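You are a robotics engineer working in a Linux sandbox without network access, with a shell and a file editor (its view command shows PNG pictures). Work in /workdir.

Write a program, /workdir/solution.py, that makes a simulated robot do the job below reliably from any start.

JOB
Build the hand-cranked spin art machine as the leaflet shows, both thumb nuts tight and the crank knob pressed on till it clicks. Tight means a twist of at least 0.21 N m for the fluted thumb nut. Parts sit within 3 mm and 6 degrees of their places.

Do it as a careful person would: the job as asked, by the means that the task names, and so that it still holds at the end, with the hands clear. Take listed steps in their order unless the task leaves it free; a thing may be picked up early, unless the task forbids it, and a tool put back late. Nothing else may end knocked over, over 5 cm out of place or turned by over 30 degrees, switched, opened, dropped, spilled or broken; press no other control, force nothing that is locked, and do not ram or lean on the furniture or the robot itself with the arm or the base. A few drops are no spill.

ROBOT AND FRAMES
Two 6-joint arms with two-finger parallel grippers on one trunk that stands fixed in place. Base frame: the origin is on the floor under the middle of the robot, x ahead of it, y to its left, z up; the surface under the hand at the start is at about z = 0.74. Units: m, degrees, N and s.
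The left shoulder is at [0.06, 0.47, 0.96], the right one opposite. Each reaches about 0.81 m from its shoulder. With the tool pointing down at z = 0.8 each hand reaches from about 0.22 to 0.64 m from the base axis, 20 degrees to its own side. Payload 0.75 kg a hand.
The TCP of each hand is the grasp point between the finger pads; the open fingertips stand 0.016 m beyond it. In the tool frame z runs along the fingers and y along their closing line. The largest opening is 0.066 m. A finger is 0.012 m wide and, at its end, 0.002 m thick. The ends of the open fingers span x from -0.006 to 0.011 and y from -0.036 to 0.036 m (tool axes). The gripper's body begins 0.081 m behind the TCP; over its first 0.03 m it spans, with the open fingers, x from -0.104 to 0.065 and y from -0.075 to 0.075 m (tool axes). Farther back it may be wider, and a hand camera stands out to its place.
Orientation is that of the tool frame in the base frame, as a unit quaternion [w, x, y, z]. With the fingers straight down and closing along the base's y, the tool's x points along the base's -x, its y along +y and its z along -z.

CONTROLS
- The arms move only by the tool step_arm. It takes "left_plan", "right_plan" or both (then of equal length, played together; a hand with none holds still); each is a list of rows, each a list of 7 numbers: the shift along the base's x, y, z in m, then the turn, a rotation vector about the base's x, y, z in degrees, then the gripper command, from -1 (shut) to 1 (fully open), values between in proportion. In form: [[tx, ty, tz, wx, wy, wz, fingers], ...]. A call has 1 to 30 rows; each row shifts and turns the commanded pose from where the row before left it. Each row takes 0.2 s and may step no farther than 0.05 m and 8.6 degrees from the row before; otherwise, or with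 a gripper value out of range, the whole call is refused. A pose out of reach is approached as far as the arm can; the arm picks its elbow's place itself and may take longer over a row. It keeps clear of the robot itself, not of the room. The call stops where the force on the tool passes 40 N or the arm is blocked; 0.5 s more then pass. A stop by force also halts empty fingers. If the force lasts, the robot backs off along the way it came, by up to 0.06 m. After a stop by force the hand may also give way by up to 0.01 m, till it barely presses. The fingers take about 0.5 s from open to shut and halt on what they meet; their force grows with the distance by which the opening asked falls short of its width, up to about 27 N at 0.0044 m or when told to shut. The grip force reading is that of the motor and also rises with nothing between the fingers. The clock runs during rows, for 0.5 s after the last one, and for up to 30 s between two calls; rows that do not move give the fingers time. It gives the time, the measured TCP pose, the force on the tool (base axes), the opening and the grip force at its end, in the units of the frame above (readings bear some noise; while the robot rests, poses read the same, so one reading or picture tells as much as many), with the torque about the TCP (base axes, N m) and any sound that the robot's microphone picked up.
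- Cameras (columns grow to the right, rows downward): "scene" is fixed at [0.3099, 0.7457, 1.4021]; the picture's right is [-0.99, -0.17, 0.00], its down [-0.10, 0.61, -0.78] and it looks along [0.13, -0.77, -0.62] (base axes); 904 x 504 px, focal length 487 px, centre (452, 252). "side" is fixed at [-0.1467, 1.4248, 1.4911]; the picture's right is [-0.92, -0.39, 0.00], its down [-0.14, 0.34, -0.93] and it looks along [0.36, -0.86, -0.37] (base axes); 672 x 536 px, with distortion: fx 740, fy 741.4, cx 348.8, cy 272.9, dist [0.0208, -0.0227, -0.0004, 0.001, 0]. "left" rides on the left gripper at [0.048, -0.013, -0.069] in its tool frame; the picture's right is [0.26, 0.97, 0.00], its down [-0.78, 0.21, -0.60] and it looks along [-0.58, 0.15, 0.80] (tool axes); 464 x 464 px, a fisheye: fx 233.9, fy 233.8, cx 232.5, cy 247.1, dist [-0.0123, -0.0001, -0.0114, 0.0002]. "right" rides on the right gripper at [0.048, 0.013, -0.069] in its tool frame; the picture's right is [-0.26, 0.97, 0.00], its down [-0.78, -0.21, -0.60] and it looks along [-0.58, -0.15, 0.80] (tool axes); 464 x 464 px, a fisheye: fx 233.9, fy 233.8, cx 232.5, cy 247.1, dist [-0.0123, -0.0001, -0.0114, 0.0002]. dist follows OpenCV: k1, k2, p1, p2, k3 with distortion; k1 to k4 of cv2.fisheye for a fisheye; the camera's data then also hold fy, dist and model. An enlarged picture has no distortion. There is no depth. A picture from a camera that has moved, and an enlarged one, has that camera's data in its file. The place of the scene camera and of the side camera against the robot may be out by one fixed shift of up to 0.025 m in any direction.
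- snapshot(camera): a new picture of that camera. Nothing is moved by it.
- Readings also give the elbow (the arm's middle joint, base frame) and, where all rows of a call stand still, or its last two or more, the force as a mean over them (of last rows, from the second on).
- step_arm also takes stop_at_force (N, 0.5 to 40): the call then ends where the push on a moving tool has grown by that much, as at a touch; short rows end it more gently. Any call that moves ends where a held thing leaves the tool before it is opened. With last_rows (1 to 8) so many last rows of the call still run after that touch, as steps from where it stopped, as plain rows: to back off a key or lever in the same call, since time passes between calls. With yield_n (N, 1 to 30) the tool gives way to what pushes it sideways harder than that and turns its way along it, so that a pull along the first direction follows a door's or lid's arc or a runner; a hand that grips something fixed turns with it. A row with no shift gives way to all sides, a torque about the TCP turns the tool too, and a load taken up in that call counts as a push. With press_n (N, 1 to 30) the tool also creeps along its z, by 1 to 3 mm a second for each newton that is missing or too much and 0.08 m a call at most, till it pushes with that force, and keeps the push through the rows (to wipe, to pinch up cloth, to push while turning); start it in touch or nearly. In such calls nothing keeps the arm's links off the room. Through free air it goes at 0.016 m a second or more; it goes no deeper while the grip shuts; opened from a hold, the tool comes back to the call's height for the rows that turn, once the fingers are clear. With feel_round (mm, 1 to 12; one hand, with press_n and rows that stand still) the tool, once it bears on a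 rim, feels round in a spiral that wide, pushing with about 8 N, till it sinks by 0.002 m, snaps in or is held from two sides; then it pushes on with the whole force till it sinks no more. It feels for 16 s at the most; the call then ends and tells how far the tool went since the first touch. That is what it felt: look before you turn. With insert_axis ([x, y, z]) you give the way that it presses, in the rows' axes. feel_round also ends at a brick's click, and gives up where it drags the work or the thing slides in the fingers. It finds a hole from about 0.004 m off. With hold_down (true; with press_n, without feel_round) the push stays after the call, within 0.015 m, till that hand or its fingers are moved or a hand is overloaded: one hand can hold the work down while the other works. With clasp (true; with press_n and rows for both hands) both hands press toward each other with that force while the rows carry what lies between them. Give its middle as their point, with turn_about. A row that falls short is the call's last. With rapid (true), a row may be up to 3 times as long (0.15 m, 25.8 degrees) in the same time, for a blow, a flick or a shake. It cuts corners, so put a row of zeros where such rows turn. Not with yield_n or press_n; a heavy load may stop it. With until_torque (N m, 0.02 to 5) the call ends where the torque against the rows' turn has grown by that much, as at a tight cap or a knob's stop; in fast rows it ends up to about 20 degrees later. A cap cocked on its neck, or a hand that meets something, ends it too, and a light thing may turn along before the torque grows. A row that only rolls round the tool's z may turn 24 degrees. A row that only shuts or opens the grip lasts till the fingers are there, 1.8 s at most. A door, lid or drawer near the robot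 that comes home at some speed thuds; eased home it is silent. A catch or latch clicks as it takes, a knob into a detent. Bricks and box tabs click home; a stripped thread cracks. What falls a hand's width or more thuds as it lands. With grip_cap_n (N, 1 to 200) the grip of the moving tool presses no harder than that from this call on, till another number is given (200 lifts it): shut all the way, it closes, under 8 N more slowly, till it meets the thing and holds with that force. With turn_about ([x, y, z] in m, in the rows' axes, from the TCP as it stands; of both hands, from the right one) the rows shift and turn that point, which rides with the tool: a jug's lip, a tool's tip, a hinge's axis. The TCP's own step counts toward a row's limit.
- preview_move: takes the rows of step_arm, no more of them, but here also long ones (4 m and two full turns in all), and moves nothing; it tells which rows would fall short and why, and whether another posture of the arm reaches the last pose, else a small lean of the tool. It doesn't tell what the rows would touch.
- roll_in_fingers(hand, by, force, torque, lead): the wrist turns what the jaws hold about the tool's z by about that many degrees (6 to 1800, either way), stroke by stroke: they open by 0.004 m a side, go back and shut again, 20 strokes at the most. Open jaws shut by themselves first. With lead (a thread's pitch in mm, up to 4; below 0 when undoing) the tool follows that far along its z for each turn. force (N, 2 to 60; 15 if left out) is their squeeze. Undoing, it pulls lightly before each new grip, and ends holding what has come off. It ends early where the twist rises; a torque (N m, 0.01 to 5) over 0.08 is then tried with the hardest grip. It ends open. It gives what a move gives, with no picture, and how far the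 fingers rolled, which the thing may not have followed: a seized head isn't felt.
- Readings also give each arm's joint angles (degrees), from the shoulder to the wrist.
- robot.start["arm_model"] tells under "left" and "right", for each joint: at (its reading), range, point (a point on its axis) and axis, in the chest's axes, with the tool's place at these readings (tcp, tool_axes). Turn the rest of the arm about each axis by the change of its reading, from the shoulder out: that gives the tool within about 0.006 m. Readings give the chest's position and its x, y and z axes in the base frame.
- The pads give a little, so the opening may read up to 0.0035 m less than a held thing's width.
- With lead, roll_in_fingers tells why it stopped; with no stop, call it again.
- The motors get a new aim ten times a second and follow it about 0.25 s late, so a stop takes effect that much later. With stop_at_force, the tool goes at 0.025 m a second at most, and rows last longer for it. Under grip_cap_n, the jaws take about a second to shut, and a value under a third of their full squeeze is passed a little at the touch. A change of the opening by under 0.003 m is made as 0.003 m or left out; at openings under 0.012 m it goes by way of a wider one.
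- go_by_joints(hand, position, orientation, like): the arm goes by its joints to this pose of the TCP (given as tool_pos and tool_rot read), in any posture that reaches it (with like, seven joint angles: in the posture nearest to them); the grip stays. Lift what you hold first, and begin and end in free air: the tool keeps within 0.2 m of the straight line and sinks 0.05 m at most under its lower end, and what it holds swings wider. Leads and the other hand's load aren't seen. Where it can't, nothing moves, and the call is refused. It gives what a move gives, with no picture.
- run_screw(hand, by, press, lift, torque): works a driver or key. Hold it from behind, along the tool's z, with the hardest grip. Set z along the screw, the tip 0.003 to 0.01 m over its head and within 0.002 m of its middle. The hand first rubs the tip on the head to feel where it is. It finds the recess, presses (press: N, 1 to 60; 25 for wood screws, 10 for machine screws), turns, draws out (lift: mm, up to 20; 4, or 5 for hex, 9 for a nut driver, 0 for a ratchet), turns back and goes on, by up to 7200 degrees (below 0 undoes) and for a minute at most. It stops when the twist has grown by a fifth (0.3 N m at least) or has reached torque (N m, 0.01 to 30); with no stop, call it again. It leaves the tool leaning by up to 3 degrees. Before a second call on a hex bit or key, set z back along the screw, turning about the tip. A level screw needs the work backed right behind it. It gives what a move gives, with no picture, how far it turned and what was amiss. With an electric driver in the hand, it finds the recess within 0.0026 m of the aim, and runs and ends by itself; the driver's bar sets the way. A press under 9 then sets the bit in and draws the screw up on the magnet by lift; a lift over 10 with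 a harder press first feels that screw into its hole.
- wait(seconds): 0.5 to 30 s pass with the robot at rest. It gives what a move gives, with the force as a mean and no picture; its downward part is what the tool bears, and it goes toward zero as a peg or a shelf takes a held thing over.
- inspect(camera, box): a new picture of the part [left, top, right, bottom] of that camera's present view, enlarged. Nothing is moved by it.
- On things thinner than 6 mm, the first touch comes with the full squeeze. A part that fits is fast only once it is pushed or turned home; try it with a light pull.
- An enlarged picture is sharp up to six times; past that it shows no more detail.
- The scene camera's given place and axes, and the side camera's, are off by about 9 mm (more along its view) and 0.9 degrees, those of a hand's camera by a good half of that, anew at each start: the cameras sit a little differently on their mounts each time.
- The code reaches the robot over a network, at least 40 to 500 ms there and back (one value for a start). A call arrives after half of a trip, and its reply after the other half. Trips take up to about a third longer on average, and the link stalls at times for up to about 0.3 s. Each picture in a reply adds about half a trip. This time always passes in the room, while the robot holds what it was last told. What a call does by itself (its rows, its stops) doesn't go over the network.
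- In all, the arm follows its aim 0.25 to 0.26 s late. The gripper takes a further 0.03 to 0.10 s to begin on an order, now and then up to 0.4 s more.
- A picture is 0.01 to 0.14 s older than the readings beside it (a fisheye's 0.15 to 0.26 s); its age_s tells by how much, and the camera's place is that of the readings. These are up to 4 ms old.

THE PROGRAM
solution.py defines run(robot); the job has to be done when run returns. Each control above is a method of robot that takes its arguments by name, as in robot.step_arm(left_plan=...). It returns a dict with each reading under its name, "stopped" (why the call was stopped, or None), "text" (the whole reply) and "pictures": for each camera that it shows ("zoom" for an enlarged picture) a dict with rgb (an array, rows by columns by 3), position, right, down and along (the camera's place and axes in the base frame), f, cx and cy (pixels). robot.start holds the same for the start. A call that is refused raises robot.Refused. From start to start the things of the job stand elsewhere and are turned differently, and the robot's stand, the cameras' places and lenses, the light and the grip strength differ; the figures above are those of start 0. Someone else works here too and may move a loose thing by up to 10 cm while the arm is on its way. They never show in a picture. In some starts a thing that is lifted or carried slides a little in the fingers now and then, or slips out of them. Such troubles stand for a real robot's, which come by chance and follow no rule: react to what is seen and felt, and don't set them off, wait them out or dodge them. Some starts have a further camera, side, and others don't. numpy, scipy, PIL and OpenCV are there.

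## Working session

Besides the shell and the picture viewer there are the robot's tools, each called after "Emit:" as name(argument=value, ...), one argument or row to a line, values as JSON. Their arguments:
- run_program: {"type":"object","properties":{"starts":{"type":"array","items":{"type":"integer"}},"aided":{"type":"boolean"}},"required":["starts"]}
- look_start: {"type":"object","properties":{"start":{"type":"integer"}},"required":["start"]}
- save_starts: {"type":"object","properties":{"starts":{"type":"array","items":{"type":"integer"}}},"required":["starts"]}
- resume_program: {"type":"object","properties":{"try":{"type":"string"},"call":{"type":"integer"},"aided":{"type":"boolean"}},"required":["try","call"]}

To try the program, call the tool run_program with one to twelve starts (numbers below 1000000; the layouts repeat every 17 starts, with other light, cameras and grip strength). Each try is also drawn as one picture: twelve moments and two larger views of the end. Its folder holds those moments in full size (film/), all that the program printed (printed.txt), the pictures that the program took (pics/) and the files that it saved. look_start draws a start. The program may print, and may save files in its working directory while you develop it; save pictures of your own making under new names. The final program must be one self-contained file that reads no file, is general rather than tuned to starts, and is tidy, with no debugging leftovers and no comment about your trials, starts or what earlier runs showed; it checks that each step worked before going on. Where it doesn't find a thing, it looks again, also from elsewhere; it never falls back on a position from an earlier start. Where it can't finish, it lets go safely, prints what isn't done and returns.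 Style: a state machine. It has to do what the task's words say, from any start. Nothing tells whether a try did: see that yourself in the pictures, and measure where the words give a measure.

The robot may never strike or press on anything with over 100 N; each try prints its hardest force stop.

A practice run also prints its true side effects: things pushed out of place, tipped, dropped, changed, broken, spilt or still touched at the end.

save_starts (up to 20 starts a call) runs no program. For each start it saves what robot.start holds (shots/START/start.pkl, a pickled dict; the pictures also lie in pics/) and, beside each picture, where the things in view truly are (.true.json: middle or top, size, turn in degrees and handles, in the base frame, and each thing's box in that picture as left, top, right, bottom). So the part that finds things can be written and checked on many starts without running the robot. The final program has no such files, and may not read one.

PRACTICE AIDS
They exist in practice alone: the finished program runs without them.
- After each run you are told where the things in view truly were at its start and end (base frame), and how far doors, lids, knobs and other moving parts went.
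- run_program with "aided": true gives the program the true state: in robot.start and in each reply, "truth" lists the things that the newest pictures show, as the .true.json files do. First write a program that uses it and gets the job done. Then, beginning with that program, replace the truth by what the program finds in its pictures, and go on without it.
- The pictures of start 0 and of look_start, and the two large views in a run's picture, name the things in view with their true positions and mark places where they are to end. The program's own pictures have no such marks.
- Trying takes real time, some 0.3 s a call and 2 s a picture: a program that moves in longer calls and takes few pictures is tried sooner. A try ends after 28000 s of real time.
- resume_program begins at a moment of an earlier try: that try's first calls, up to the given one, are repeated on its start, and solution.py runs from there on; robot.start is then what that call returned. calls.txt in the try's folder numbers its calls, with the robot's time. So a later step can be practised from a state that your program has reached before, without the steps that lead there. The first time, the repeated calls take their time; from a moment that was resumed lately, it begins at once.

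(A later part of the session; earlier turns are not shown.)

```bash
cd /workdir; grep -v "^[0-9]* [0-9]*s   home" runs/020_start11/log.txt | sed -n 14,130p | cut -c1-200
```

```text
430 539s   obs r d [ 0.2 -0.4 -0.4 -0.1 -0.  -0. ] base:83 bridge:94
431 541s   sink to 14.0 [ 0.2 -0.2 14.4  0.2  0.  -0.1]
436 546s   feed to 7.0 False (-0.2 0.6|11.2)(-0.1 -0.3|8.8)(-0.4 -0.2|8.2)(-0.3 -0.2|8.2)(-0.3 -0.1|8.2) [-0.1  0.1  0.1] F [-5.1 -5.5  7.5]
436 546s TIGHTEN 9 nut
437 547s    nudged roll -0.0 aim 0.3 off [-0.3 -0.1  8.2] F [-5.8 -6.3  6.2] M [ 260. -180.  -40.] open 27.7 gf 25.2
438 553s    rolled roll 157.2 aim 157.3 off [-1.   1.3  7.4] F [1.9 1.7 3.3] M [-150.  300.   30.] open 27.7 gf 25.0
439 554s    opened roll 157.2 aim 157.3 off [-0.9  1.4  7.3] F [4.1 3.2 0.2] M [-220.  280.  -60.] open 43.8 gf 0.1
440 558s    back roll -157.1 aim -157.7 off [-2.5  0.9  5.7] F [-4.9 -5.2  1.2] M [ 180. -160.  -60.] open 43.8 gf 0.0
446 563s   hold True 94 moved(tool) [ 0.5 -0.2 -1.7  0.7  1.   0. ] open 27.7
446 563s   obs r d [ 0.5 -0.7  0.  -0.1 -0.  -0. ] base:66 bridge:80
446 563s base moved [-0.4  0.5 -0.   0.   0.   0. ]
446 563s    looked roll -156.7 aim -157.0 off [ 0.2 -0.4  7.5] F [-6.5 -8.   1.3] M [ 320. -230.  -60.] open 27.7 gf 24.6
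447 565s    nudged roll -156.6 aim -157.2 off [ 0.2 -0.4  7.6] F [ -8.9 -10.7   1.7] M [ 530. -220.  -30.] open 27.7 gf 25.1
449 579s    rolled roll 156.1 aim 156.4 off [-0.1 -0.1  6.1] F [-0.8 -2.9  3. ] M [-180.  390.  120.] open 27.7 gf 25.1
450 581s    opened roll 156.2 aim 156.4 off [-0.  -0.1  6. ] F [ 2.9  4.2 -0.3] M [-170.  350.  -20.] open 43.8 gf 0.1
451 584s    back roll -158.1 aim -158.6 off [-0.3  0.8  5.6] F [-4.  -4.3  0.2] M [ 130. -150.  -20.] open 43.8 gf 0.0
455 586s   hold True 93 moved(tool) [-0.   0.  -0.8  0.1  1.2 -1. ] open 27.7
455 586s   obs r d [-0.   0.  -0.1 -0.  -0.   0. ] ~base:53 bridge:78
455 586s base moved [ 0.1  0.   0.  -0.   0.  -0. ]
455 586s    looked roll -158.3 aim -158.6 off [ 0.3 -0.3  6.4] F [0.8 0.9 2.2] M [-110.   40.   40.] open 27.7 gf 25.5
456 588s    nudged roll -158.4 aim -158.8 off [ 0.3 -0.3  6.4] F [-7.9 -8.7  2.6] M [ 190. -300.   10.] open 27.7 gf 25.3
458 602s    rolled roll 155.9 aim 156.6 off [-0.4 -0.3  4.3] F [-4.9 -7.2  1.8] M [140. 300.  30.] open 27.7 gf 25.2
459 604s    opened roll 156.2 aim 156.6 off [-0.3 -0.1  4.2] F [5.1 5.  1. ] M [-180.  320.  -50.] open 43.8 gf 0.0
460 608s    back roll -157.7 aim -158.4 off [-0.8 -0.1  4.3] F [-3.4 -3.3  0.6] M [-80. 110.  30.] open 43.8 gf 0.1
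464 610s   hold True 93 moved(tool) [ 0.8 -0.1 -1.   0.4  0.9 -0.1] open 27.7
464 610s   obs r d [-0.1 -0.1  0.1 -0.1 -0.   0.1] ~base:53 bridge:77
464 610s base moved [ 0. -0. -0.  0.  0. -0.]
464 610s    looked roll -158.3 aim -158.4 off [ 0.3 -0.2  5.3] F [-3.2 -3.4  2.7] M [  70. -200.  -30.] open 27.7 gf 24.6
465 614s    nudged roll -158.3 aim -158.8 off [ 0.3 -0.3  5.4] F [-3.7 -4.6  3.5] M [ 320. -120.  -30.] open 27.7 gf 25.1
467 629s    rolled roll 155.9 aim 156.5 off [-0.5 -0.1  2.9] F [2.4 1.4 3.2] M [-110.  480.   30.] open 27.7 gf 25.0
468 630s    opened roll 156.3 aim 156.5 off [-1.5  1.   2.9] F [0.6 1.7 1.2] M [-220.  100.   40.] open 43.8 gf 0.0
469 633s    back roll -158.0 aim -158.5 off [-1.2  0.2  2.7] F [-6.4 -7.6  0.3] M [ 240. -110.  -50.] open 43.8 gf 0.0
475 638s   hold True 92 moved(tool) [ 0.3  0.1 -1.4  0.2  0.4  0.4] open 27.7
475 638s   obs r d [0. 0. 0. 0. 0. 0.] ~base:53 ~bridge:71
475 638s base moved [0. 0. 0. 0. 0. 0.]
475 638s    looked roll -158.3 aim -157.9 off [ 0.2 -0.6  4.1] F [-4.8 -5.   0.4] M [260. -60. -30.] open 27.7 gf 25.1
476 641s    nudged roll -158.4 aim -158.7 off [ 0.1 -0.7  4.1] F [-10.5 -13.1   2.2] M [ 390. -300.    0.] open 27.7 gf 25.6
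478 656s    rolled roll 155.6 aim 156.7 off [-0.4 -0.1  2.4] F [-1.7 -2.8  3.8] M [-120.  340.   90.] open 27.7 gf 25.0
479 657s    opened roll 155.8 aim 156.7 off [-0.2 -0.1  2.3] F [4.5 4.6 1.3] M [-180.  320.  -20.] open 43.8 gf 0.1
480 661s    back roll -158.2 aim -158.3 off [-0.7  0.8  2.4] F [-2.9 -2.6  2.8] M [-10. 170. -70.] open 43.8 gf 0.1
486 666s   hold True 92 moved(tool) [ 0.4  0.  -0.7 -0.   1.2 -0.6] open 27.7
486 666s   obs r d [ 1.2 -1.1  0.2 -0.1  0.   0.2] ~base:56 bridge:81
486 666s base moved [-0.1  0.  -0.   0.  -0.  -0. ]
486 666s    looked roll -158.5 aim -158.4 off [ 1.6 -1.5  3.3] F [-0.6  0.   0.5] M [ 90.  30. -40.] open 27.7 gf 24.9
487 669s    nudged roll -158.7 aim -158.9 off [ 1.6 -1.6  3.4] F [ -9.7 -13.    2.9] M [ 310. -410.   80.] open 27.7 gf 24.7
488 678s   ! step_arm right joints allow a turn about the tool's z of: [150.0, -200.0] | stopped in row 25 (right hand): the torque grew by the amount asked; the commanded pose is now the measured one
488 678s    stop roll 25.4 aim 25.4 off [-0.7 -2.4  2. ] F [3.1 3.6 2.8] M [  70. -130. -100.] open 27.7 gf 25.0
488 678s  -0.026]
right_force: [3.1, 3.6, 2.8]
right_moment: [0.07, -0.13, -0.1]
right_opening: 0.0277
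right_grip_force: 25.0
right_joint angles: [46.6, 40.8, 0.0, 74.0, 2.6, 73.6, 25.4]
right_elbow: [0.226, -0.295, 1.148]
right joints allow a turn about the tool's z of: [150.0, -200.0]
chest position: [-0.0003, 0.0, 0.9598]
chest axes: [[1.0, 0.0, 0.0001], [0.0, 1.0, 0.0], [-0.0001, 0.0, 1.0]]
stopped in row 25 (right hand): the torque grew by the amount asked; the commanded pose is now the measured one
489 679s    rest roll 25.3 aim 25.4 off [-0.8 -2.4  2. ] F [3.9 3.8 2.2] M [-150.  220.  -80.] open 27.7 gf 24.4
490 680s    creep roll 25.9 aim 27.4 off [-0.8 -2.4  2.1] F [5.8 6.  1.6] M [-130.  290.  110.] open 27.7 gf 25.2
491 681s    creep roll 27.8 aim 29.4 off [-0.8 -2.3  2.1] F [-3.5 -3.7 -0.9] M [ 520. -130.   90.] open 27.7 gf 24.7
492 682s    creep roll 29.7 aim 31.4 off [-0.8 -2.2  2.2] F [-2.1 -3.1  0.3] M [470. -90. 110.] open 27.7 gf 25.2
493 683s    creep roll 31.7 aim 33.4 off [-0.8 -2.2  2.2] F [-1.6 -3.5  0.9] M [430. -30.  90.] open 27.7 gf 25.1
494 684s    creep roll 33.7 aim 35.4 off [-0.8 -2.2  2.2] F [-2.8 -3.1  0.1] M [ 530. -150.  130.] open 27.7 gf 24.7
495 685s    creep roll 35.7 aim 37.4 off [-0.8 -2.1  2.2] F [-3.6 -2.4 -0.2] M [ 560. -140.  110.] open 27.7 gf 25.0
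496 686s    creep roll 37.9 aim 39.4 off [-0.8 -2.1  2.3] F [-5.4 -5.8  0.9] M [ 650. -190.   60.] open 27.7 gf 25.5
497 687s    creep roll 39.9 aim 41.4 off [-0.9 -2.1  2.4] F [-4.  -4.1 -0.2] M [ 590. -140.   80.] open 27.7 gf 24.8
498 688s    creep roll 42.1 aim 43.4 off [-0.9 -2.   2.4] F [-7.2 -7.2  0.6] M [ 550. -330.  120.] open 27.7 gf 25.1
499 689s    creep roll 43.9 aim 45.4 off [-0.9 -1.9  2.4] F [-3.1 -4.1  0.2] M [ 610. -200.  110.] open 27.7 gf 24.9
500 690s    creep roll 46.0 aim 47.4 off [-0.8 -2.   2.4] F [4.7 5.  2. ] M [300. 420.  70.] open 27.7 gf 25.0
501 692s    creep roll 48.2 aim 49.4 off [-0.8 -2.   2.6] F [-8.  -8.8 -1.6] M [ 640. -260.   70.] open 27.7 gf 25.0
502 692s    creep roll 50.2 aim 51.4 off [-0.8 -2.   2.6] F [-0.2  0.2  1.9] M [300. 350.  40.] open 27.7 gf 24.9
503 694s    creep roll 52.3 aim 53.4 off [-0.6 -1.8  2.6] F [-6.8 -7.4 -0.2] M [ 590. -260.  100.] open 27.7 gf 24.9
504 695s    creep roll 54.3 aim 55.4 off [-0.6 -1.8  2.5] F [-8.4 -8.2 -0.2] M [ 570. -260.  150.] open 27.9 gf 25.3
505 696s    creep roll 56.2 aim 57.4 off [-0.7 -1.8  2.6] F [-8.2 -8.2  0.3] M [ 700. -200.   70.] open 27.9 gf 25.2
506 697s    creep roll 58.3 aim 59.4 off [-0.6 -1.8  2.6] F [4.4 4.4 3.6] M [180. 370.  60.] open 27.9 gf 24.9
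507 698s    creep roll 60.3 aim 61.4 off [-0.6 -1.7  2.6] F [-8.1 -8.1  1. ] M [ 650. -340.  130.] open 27.9 gf 25.4
508 699s    creep roll 62.1 aim 63.4 off [-0.7 -1.7  2.6] F [-3.2 -3.3 -0.7] M [ 580. -280.  100.] open 27.7 gf 25.4
509 700s    creep roll 64.3 aim 65.4 off [-0.6 -1.6  2.8] F [-7.8 -9.6  0.4] M [ 650. -300.   60.] open 27.7 gf 24.8
510 701s    creep roll 65.9 aim 67.4 off [-0.7 -1.6  2.7] F [-3.8 -4.7  0.8] M [ 710. -350.  110.] open 27.7 gf 25.4
511 702s    creep roll 68.0 aim 69.4 off [-0.6 -1.6  2.7] F [5.  5.1 2.3] M [330. 160. 180.] open 27.7 gf 24.7
512 703s    creep roll 70.0 aim 71.4 off [-0.5 -1.5  2.8] F [-8.1 -9.  -0.1] M [ 710. -300.  120.] open 27.7 gf 25.3
513 704s    creep roll 71.9 aim 73.4 off [-0.6 -1.6  2.8] F [-12.5 -12.5  -0.7] M [ 630. -390.  150.] open 27.9 gf 24.6
514 705s    creep roll 74.2 aim 75.4 off [-0.5 -1.5  2.8] F [-7.8 -8.8 -0.1] M [ 650. -210.  100.] open 27.9 gf 24.6
515 706s    rest roll 74.2 aim 75.4 off [-0.5 -1.5  2.8] F [-7.4 -9.3 -0.1] M [ 580. -230.  120.] open 27.9 gf 25.5
517 706s   hold True 78 moved(tool) [ 0.5 -0.1 -0.  -2.2 -0.8  0.8] open 27.9
517 706s   obs r d [-0.5  1.2 -0.2  0.1 -0.2 -0.1] base:98 bridge:89
517 706s base moved [ 0.5 -0.2  0.  -0.   0.   0.1]
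517 706s    looked roll 74.2 aim 75.4 off [-2.4 -0.2  2.7] F [-7.4 -9.3 -0.1] M [ 580. -230.  120.] open 27.9 gf 25.5
519 711s CHECK 9 nut
522 712s   obs r d [-0.  -0.1 -0.1  0.2  0.1  0. ] base:95 bridge:80
522 712s   alone nut 71 [ 0.   0.   2.1  1.8 -0.5  4.1]
522 712s CHOOSE 10 nut
522 712s   plan 7.6 right nut [216.9 -32.4] lean 31 spot [249.  -67.8] cpu 0.2
522 712s APPROACH 10 nut
525 721s   obs r d [-2.1  0.3  0.3 -0.1  0.3 -0.1] base:78
525 721s   obs r d [-0.1  0.3  0.2 -0.   0.  -0.1] nut:88 knob:82
526 721s   obs r d [ 0.   0.1 -0.   0.   0.  -0. ] nut:88
526 721s   plan 7.2 right nut [216.9 -32.4] lean 31 spot [249.9 -67.3] cpu 0.2
526 721s TAKE 10 nut
532 727s   obs r d [-0.2 -0.2  0.  -0.  -0.  -0. ] nut:88
542 738s   hold True 83 moved(tool) [-0.2 -0.1 -0.3 -0.2  0.  -0.1] open 29.7
542 738s CARRY 10 nut
543 742s SET_DOWN 10 nut
546 743s   hold True 83 moved(tool) [-0.  -0.   0.  -0.1  0.  -0.4] open 29.7
547 745s   sink to 5.0 [-0.5 -0.9  3.7 -0.2  0.2  0.1]
549 747s   feed to 0.0 True (-1.4 -1.2|1.1)(-0.4 -0.6|-0.2) [-0.   0.   0.2] F [-2.4 -3.9  4.6]
549 747s RELEASE 10 nut
554 753s   obs r d [ 0.9 -0.  -0.1  0.  -0.  -0.1] base:90
554 753s   obs r d [-0.2 -0.  -0.  -0.   0.   0.2] knob:88 nut:87
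555 753s   obs r d [ 0. -0.  0. -0.  0. -0.] nut:91
555 753s CHOOSE 10 nut
555 753s   plan 0.6 left nut [250.5 -68. ] lean 0 seat cpu 0.2
555 753s APPROACH 10 nut
559 767s   obs l d [ 0.6 -0.1 -0.3 -0.  -0.  -0. ] ~canvas:100 nut:76
560 767s   obs l d [-0.  -0.1 -0.6 -0.1  0.  -0. ] nut:72
560 767s   plan 0.2 left nut [250.3 -67.9] lean 0 seat cpu 0.2
```

```bash
cd /workdir; grep -v "^[0-9]* [0-9]*s   home" runs/020_start11/log.txt | sed -n '131,$p' | grep -v "obs\|opened\|back\|base moved\|^right\|^left\|^chest\|hold" | cut -c1-170; ls -la --time-style=full-iso runs/020_start11 | head -20
```

```text
560 767s TAKE 10 nut
575 783s CARRY 10 nut
576 789s INSERT 10 nut
580 793s   sink to 14.0 [ 0.4 -0.8 14.9 -0.3  0.1  0.2]
586 800s   feed to 7.0 False (-0.4 0.2|10.8)(-0.5 -0.1|8.3)(-0.4 -0.2|8.2)(-0.4 -0.1|8.2)(-0.4 -0.1|8.2) [ 0.3  0.4 -0.2] F [-7.3  5.5  7.3]
586 800s TIGHTEN 10 nut
587 801s    nudged roll -8.9 aim -9.2 off [-0.4 -0.2  8.2] F [-7.6  5.6  5.9] M [-430. -110.   30.] open 29.3 gf 25.1
588 808s    rolled roll 155.6 aim 156.7 off [ 1.5 -0.5  7. ] F [0.1 0.5 4.7] M [-180.  320.  120.] open 29.0 gf 25.0
596 818s    looked roll -156.0 aim -155.6 off [ 0.  -0.2  7.2] F [ 0.1 -1.2 -0.1] M [370.  60. -60.] open 28.8 gf 25.3
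597 819s    nudged roll -154.8 aim -154.6 off [ 0.1 -0.5  7. ] F [-9.2  6.1  3.7] M [  50. -430.  -50.] open 28.6 gf 25.2
599 832s    rolled roll 156.2 aim 157.1 off [ 0.4 -0.   6.1] F [-0.3 -0.6  1.9] M [120. 280. 110.] open 27.7 gf 25.3
606 840s    looked roll -157.3 aim -156.9 off [-0.3 -0.3  6.2] F [-0.6  0.3  0.2] M [-130.  210.   60.] open 27.7 gf 25.2
607 841s    nudged roll -157.2 aim -157.0 off [-0.3 -0.3  6.2] F [-5.3  3.   2.7] M [ -40. -170.  -50.] open 27.7 gf 24.9
609 856s    rolled roll 156.7 aim 157.2 off [-0.4 -0.2  4.9] F [ 2.6 -2.2  4.3] M [570. 290.  30.] open 27.7 gf 25.2
616 864s    looked roll -156.8 aim -156.8 off [-0.1 -0.3  5.3] F [-5.4  4.   0.1] M [-130. -490.   40.] open 27.7 gf 25.2
617 866s    nudged roll -156.9 aim -156.6 off [-0.  -0.3  5.3] F [-8.5  5.3  1.5] M [-330. -310.   80.] open 27.9 gf 24.8
619 877s    rolled roll 156.8 aim 157.3 off [-0.1 -0.   4.2] F [ 3.1 -4.3  3.1] M [490. 320.  80.] open 27.7 gf 24.9
625 884s    looked roll -157.7 aim -157.7 off [-0.  -0.3  4.2] F [-4.1  2.4  1.6] M [-160. -320.  -10.] open 27.9 gf 25.0
626 886s    nudged roll -157.7 aim -157.1 off [-0.1 -0.2  4.3] F [-0.6  0.1  3.2] M [ 90. -10. -30.] open 27.9 gf 25.7
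628 900s    rolled roll 157.2 aim 157.7 off [-0.1  0.1  3.2] F [ 3.8 -3.5  3.9] M [450. 280.  70.] open 27.7 gf 24.2
635 909s    looked roll -156.6 aim -156.8 off [-0.1 -0.3  3. ] F [-3.   1.9  0.3] M [ -70. -340.   40.] open 27.9 gf 25.1
636 911s    nudged roll -156.3 aim -156.9 off [-0.  -0.4  3. ] F [-6.2  3.   2.9] M [ -40. -340.   80.] open 27.9 gf 24.9
638 921s    rolled roll 156.3 aim 156.4 off [0.2 0.1 1.8] F [-2.3  0.8  1. ] M [ 240. -380.  -60.] open 27.7 gf 25.1
644 928s    looked roll -158.0 aim -158.6 off [-0.1 -0.1  2. ] F [ 1.6 -1.4  3.3] M [ 60. 480.  10.] open 27.9 gf 25.2
645 930s    nudged roll -157.9 aim -158.2 off [-0.1 -0.1  2. ] F [-6.9  6.   2.3] M [-200. -320.  -30.] open 27.7 gf 24.9
647 947s    rolled roll 156.2 aim 156.7 off [-0.1  0.1  0.5] F [ 5.  -3.   5.2] M [390. 280.   0.] open 27.7 gf 25.3
653 954s    looked roll -157.8 aim -158.3 off [-0.1 -0.2  1.1] F [-1.2  0.2 -0.6] M [ -70. -240.   30.] open 27.7 gf 25.0
654 956s    nudged roll -157.8 aim -157.8 off [-0.  -0.3  1. ] F [-1.8  0.7  5.6] M [ 30. 460.  70.] open 27.7 gf 25.4
655 960s   ! step_arm left joints allow a turn about the tool's z of: [200.0, -150.0] | stopped in row 18 (left hand): the torque grew by the amount asked; the commanded 
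655 960s    stop roll -24.2 aim -24.2 off [-0.7 -0.4  0.4] F [-0.1  0.8 -1.2] M [-150.   70. -130.] open 27.7 gf 25.0
655 960s  1.0, 0.017]
stopped in row 18 (left hand): the torque grew by the amount asked; the commanded pose is now the measured one
656 961s    rest roll -24.4 aim -24.2 off [-0.8 -0.3  0.5] F [-0.1  1.2  0.2] M [-230.   60. -140.] open 27.7 gf 24.7
657 962s    creep roll -24.1 aim -22.2 off [-0.9 -0.3  0.4] F [-0.8 -0.4 -0.1] M [ 200. -380.  150.] open 27.7 gf 25.0
658 964s    creep roll -24.0 aim -20.2 off [-0.9 -0.4  0.5] F [ 0.1 -0.6 -0.2] M [-40. -10. 430.] open 27.7 gf 24.8
659 965s    creep roll -22.3 aim -18.2 off [-0.8 -0.5  0.5] F [-0.2 -1.2  0.2] M [ -70. -190.  510.] open 27.9 gf 25.5
660 966s    rest roll -22.0 aim -18.2 off [-0.8 -0.5  0.5] F [-0.5 -0.7 -0.3] M [-120.  -80.  470.] open 27.9 gf 25.5
662 966s    looked roll -22.0 aim -18.2 off [-1.1 -0.5  0.4] F [-0.5 -0.7 -0.3] M [-120.  -80.  470.] open 27.9 gf 25.5
664 970s CHECK 10 nut
667 971s   alone nut 81 [ 0.3  0.2 -0.4  0.  -0.2 -7.8]
667 971s END done 11 real 1606 cpu 20
total 1368
drwxr-xr-x  5 agent agent    4096 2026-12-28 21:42:14.679298212 +0000 .
drwxr-xr-x 35 agent agent    4096 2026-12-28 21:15:06.115238689 +0000 ..
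-rw-r--r--  1 agent agent   13374 1970-01-01 00:00:00.000000000 +0000 calls.txt
drwxr-xr-x  2 agent agent    4096 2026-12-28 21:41:53.095297423 +0000 ck
drwxr-xr-x  2 agent agent    4096 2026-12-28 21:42:14.659298211 +0000 film
-rw-r--r--  1 agent agent 1135262 1970-01-01 00:00:00.000000000 +0000 film.png
-rw-r--r--  1 agent agent  176882 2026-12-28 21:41:53.099297423 +0000 fits.pkl
-rw-r--r--  1 agent agent   19527 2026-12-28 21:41:53.097673688 +0000 log.txt
drwxr-xr-x  2 agent agent    4096 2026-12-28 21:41:52.816955475 +0000 pics
-rw-r--r--  1 agent agent       0 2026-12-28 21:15:06.390115156 +0000 printed.txt
-rw-r--r--  1 agent agent      66 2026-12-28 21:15:06.120480872 +0000 solution.py
-rw-r--r--  1 agent agent   15544 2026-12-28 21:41:51.716042051 +0000 texts.txt
```

```bash
cd /workdir; ls -l --time-style=full-iso runs/020_start11/ck | awk '{print $7,$9}' | sort | cut -c1-8,19- | paste -sd' '; ls -l --time-style=full-iso runs/018_start11/ck | awk '{print $7,$9}' | sort | cut -c1-8,19- | paste -sd' '; grep -E "CHOOSE|END" runs/018_start11/log.txt | paste -sd' '; uptime; ps aux --sort=-%cpu | head -5 | cut -c1-200
```

```text
  21:15:07 410.pkl 21:15:16 415.pkl 21:15:32 427.pkl 21:16:00 436.pkl 21:27:55 519.pkl 21:27:57 522.pkl 21:28:05 526.pkl 21:28:27 549.pkl 21:28:31 555.pkl 21:28:42 560.pkl 21:29:02 576.pkl 21:29:33 586.pkl 21:41:50 664.pkl 21:41:53 667.pkl
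  20:37:51 30.pkl 20:38:59 66.pkl 20:39:08 71.pkl 20:39:24 85.pkl 20:39:42 99.pkl 20:39:46 101.pkl 20:39:48 104.pkl 20:39:56 109.pkl 20:40:13 123.pkl 20:40:35 137.pkl 20:40:38 139.pkl 20:40:40 142.pkl 20:40:47 146.pkl 20:41:06 158.pkl 20:41:33 173.pkl 20:41:35 175.pkl 20:41:37 178.pkl 20:41:47 184.pkl 20:42:04 198.pkl 20:42:25 212.pkl 20:42:29 214.pkl 20:42:32 217.pkl 20:42:38 221.pkl 20:42:57 234.pkl 20:43:37 248.pkl 20:43:42 250.pkl 20:43:44 253.pkl 20:43:51 258.pkl 20:44:08 270.pkl 20:44:46 283.pkl 20:44:49 285.pkl 20:44:52 288.pkl 20:44:59 292.pkl 20:45:11 304.pkl 20:45:33 317.pkl 20:45:37 319.pkl 20:45:39 322.pkl 20:45:49 327.pkl 20:46:05 340.pkl 20:46:38 354.pkl 20:46:43 356.pkl 20:46:45 359.pkl 20:46:52 363.pkl 20:47:10 378.pkl 20:48:02 405.pkl 20:48:09 407.pkl 20:48:11 410.pkl
66 94s CHOOSE 0 bush 104 140s CHOOSE 1 bush 142 187s CHOOSE 2 bush 178 232s CHOOSE 3 crank gear 217 280s CHOOSE 4 double gear 253 322s CHOOSE 5 spindle gear 288 364s CHOOSE 6 pillar 322 404s CHOOSE 7 pillar 359 453s CHOOSE 8 bridge 410 511s END done 9 real 650 cpu 47
 21:47:54 up  3:52,  0 users,  load average: 0.00, 0.00, 0.00
USER       PID %CPU %MEM    VSZ   RSS TTY      STAT START   TIME COMMAND
root         1  0.2  0.3  65996 13420 ?        S<Ll 17:55   0:39 /process_api --firecracker-init --addr 0.0.0.0:2024 --max-ws-buffer-size 32768 --block-local-connections --log-vsock-port 5002 --contro
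root      1973  0.1  0.0      0     0 ?        I    19:09   0:18 [kdamond.0]
root      3177  0.0  0.0      0     0 ?        I    20:11   0:00 [kworker/1:0-events]
```

View /workdir/runs/020_start11/film.png

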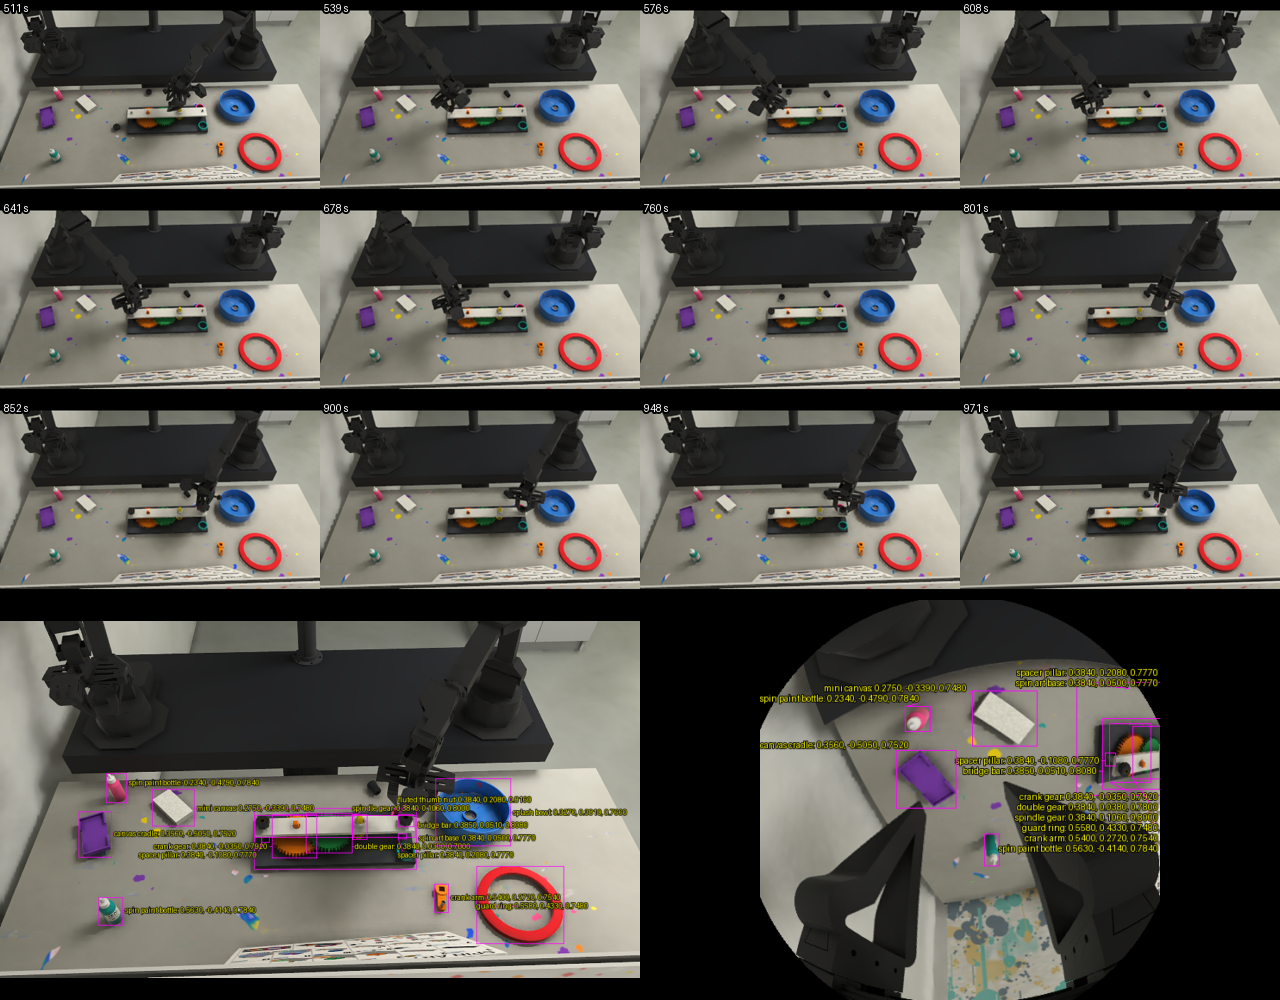

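```bash
cd /workdir; cat src/j_space.py; grep "base moved" runs/020_start11/log.txt | tail -2
```

```text
from i_world import *


# ---------------------------------------------------------------- room for the hand

CELL, MAP_LOW, MAP_SIZE = 0.002, np.array([-0.1, -1.0]), np.array([600, 1000])
MARGINS = ((0.002, 0.0), (0.004, 0.001), (0.01, 0.005), (0.024, 0.022))
LEAST, FINE, FAIR, WIDE = range(4)
MAX_REACH, FULL_REACH = 0.595, 0.601


def skin(corners, spacing):
    """Points spread over the surface of a convex body."""
    hull = Hull(corners)
    low, high = hull.corners.min(0), hull.corners.max(0)
    points = np.mgrid[tuple(slice(a, b, complex(0, np.ceil((b - a) / spacing) + 1)) for a, b in zip(low, high))].reshape(3, -1).T
    points = points[np.abs(hull.faces(points).max(1)) < 0.55 * spacing]
    for _ in range(3):
        points = points - hull.faces(points).max(1)[:, None] * hull.normal(points)
    return np.vstack([points, hull.corners])


def prism(outline, half_width):
    return [(x, y, z) for x, z in outline for y in (-half_width, half_width)]


BODY_POINTS = np.vstack([
    skin(prism([(-27, -67), (-27, -100), (30, -100), (30, -67)], 76), 0.01),
    skin(prism([(-103, -93), (-62, -111), (-76, -143), (-118, -124)], 24), 0.012),
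    skin(prism([(-27, -105), (-65, -112), (-76, -143), (-27, -135)], 14), 0.014),
    skin(prism([(27, -62), (52, -58), (68, -72), (55, -92), (27, -92)], 26), 0.01),
    skin(prism([(-30, -100), (32, -100), (32, -225), (-30, -225)], 40), 0.025)])
TIP_POINTS = skin(FINGERS[1].solids[0].body.corners * 1e3, 0.0035)
KNUCKLE_POINTS = np.vstack([skin(solid.body.corners * 1e3, 0.01) for solid in FINGERS[1].solids[1:]])


def hand_points(opening):
    """Points on the hand, and which of them belong to the fingers' tips."""
    tips, knuckles = (np.vstack([(points + (0, opening / 2, 0)) * (1, side, 1) for side in (-1, 1)])
                      for points in (TIP_POINTS, KNUCKLE_POINTS))
    points = np.vstack([tips, knuckles, BODY_POINTS])
    return points, np.arange(len(points)) < len(tips)


def footprint(thing):
    """The cells of the map that lie under a thing, and its height over them."""
    low, high = (np.clip(np.rint((corner[:2] - MAP_LOW) / CELL).astype(int) + more, 0, MAP_SIZE)
                 for corner, more in ((thing.points.min(0), -2), (thing.points.max(0), 3)))
    cells = np.s_[low[0]:high[0], low[1]:high[1]]
    ground = np.c_[np.mgrid[cells].reshape(2, -1).T * CELL + MAP_LOW, np.full(np.prod(high - low), TABLE_Z)]
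    eye = thing.middle + 200 * UP
    rays = (ground - eye) / np.linalg.norm(ground - eye, axis=1, keepdims=True)
    return cells, (eye[2] + rays[:, 2] * cast([thing], eye, rays)[0]).reshape(high - low)


class Space:
    """The height of all that is in the way, with each of the margins."""

    def __init__(self, world, *without):
        height = np.full(MAP_SIZE, TABLE_Z - 0.0005, np.float32)
        for thing in world.things:
            if thing not in without:
                cells, top = footprint(thing)
                height[cells] = np.maximum(height[cells], top)
        if world.base:
            x, y = ((world.base.pose[:2, 3] + (TABLE_HIGH[0], TABLE_LOW[1] - 0.02) - MAP_LOW) / CELL).astype(int)
            height[x:], height[:, :max(y, 0)] = 2.0, 2.0
        self.heights = np.array([cv2.dilate(height, disc(int(np.ceil(wide / CELL)))) + high for wide, high in MARGINS])

    def intrusion(self, poses, points, margin):
        """For each pose and point: how far it lies under the height with that margin."""
        at = np.float32(poses[:, :3, :3]) @ np.float32(points.T) + np.float32(poses[:, :3, 3:])
        x, y = (np.clip(((at[:, k] - np.float32(MAP_LOW[k])) / np.float32(CELL) + 0.5).astype(np.int32), 0, MAP_SIZE[k] - 1)
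                for k in (0, 1))
        return self.heights[margin, x, y] - at[:, 2]

    def crowding(self, hands, opening):
        """A cost for each hand pose: infinite where it touches something, small where it comes close."""
        points, tips = hand_points(opening)
        cost = np.full(len(hands), np.inf)
        for part in np.array_split(np.arange(len(hands)), len(hands) // 200 + 1):
            part = part[self.intrusion(hands[part], points, FINE - tips).max(1) < 0]
            tight, close = (self.intrusion(hands[part], points, margin - tips) for margin in (FAIR, WIDE))
            cost[part] = np.clip(close[:, ~tips].max(1) / 0.02, 0, 1) + 0.5 * np.clip(close[:, tips].max(1) / 0.01 - 0.5, 0, 1) \
                + 2 * np.clip(tight.max(1) / 0.005, 0, 1) + np.minimum((tight > 0).sum(1) / 4, 2)
        return cost

    def route(self, arm, goal):
        """Hand poses from here to the goal that rise over all in between."""
        start, end = arm.q, arm.joints_for(goal)
        count = int(np.abs(end - start).max() / 2) + 2
        hands = np.array([arm.hand_at(q) for q in np.linspace(start, end, count)])
        points = hand_points(arm.opening)[0]
        if arm.held:
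            points = np.vstack([points, apply(inv(arm.grasp), arm.held.shape.points)])
        lift = np.clip(self.intrusion(hands, points, WIDE).max(1), 0, 0.3)
        way = np.r_[0, np.cumsum([np.linalg.norm(difference(b, a) * (1, 1, 0, 0.1, 0.1, 0.1)) for a, b in zip(hands, hands[1:])])]
        level = hands[:, 2, 3] + lift
        lift = (level - 0.5 * np.maximum(np.abs(way[:, None] - way) - 0.02, 0)).max(1) - hands[:, 2, 3]
        over = [raised(hand, height) for hand, height in zip(hands, lift)]
        return [within_reach(arm, hand) for hand in straight(hands[0], over[0])[:-1] + over + straight(over[-1], goal)[1:]]


def within_reach(arm, hand):
    """The pose, drawn level toward the shoulder as far as the arm's length demands."""
    out = arm.reach(hand)
    excess = np.linalg.norm(out[:2]) - np.sqrt(max(FULL_REACH ** 2 - out[2] ** 2, 0.01))
    return shift(*-unit(out[:2]) * max(excess, 0)) @ hand
653 954s base moved [-0.1  0.1  0.  -0.  -0.  -0.1]
662 966s base moved [-0.  -0.1  0.   0.  -0.   0. ]
```

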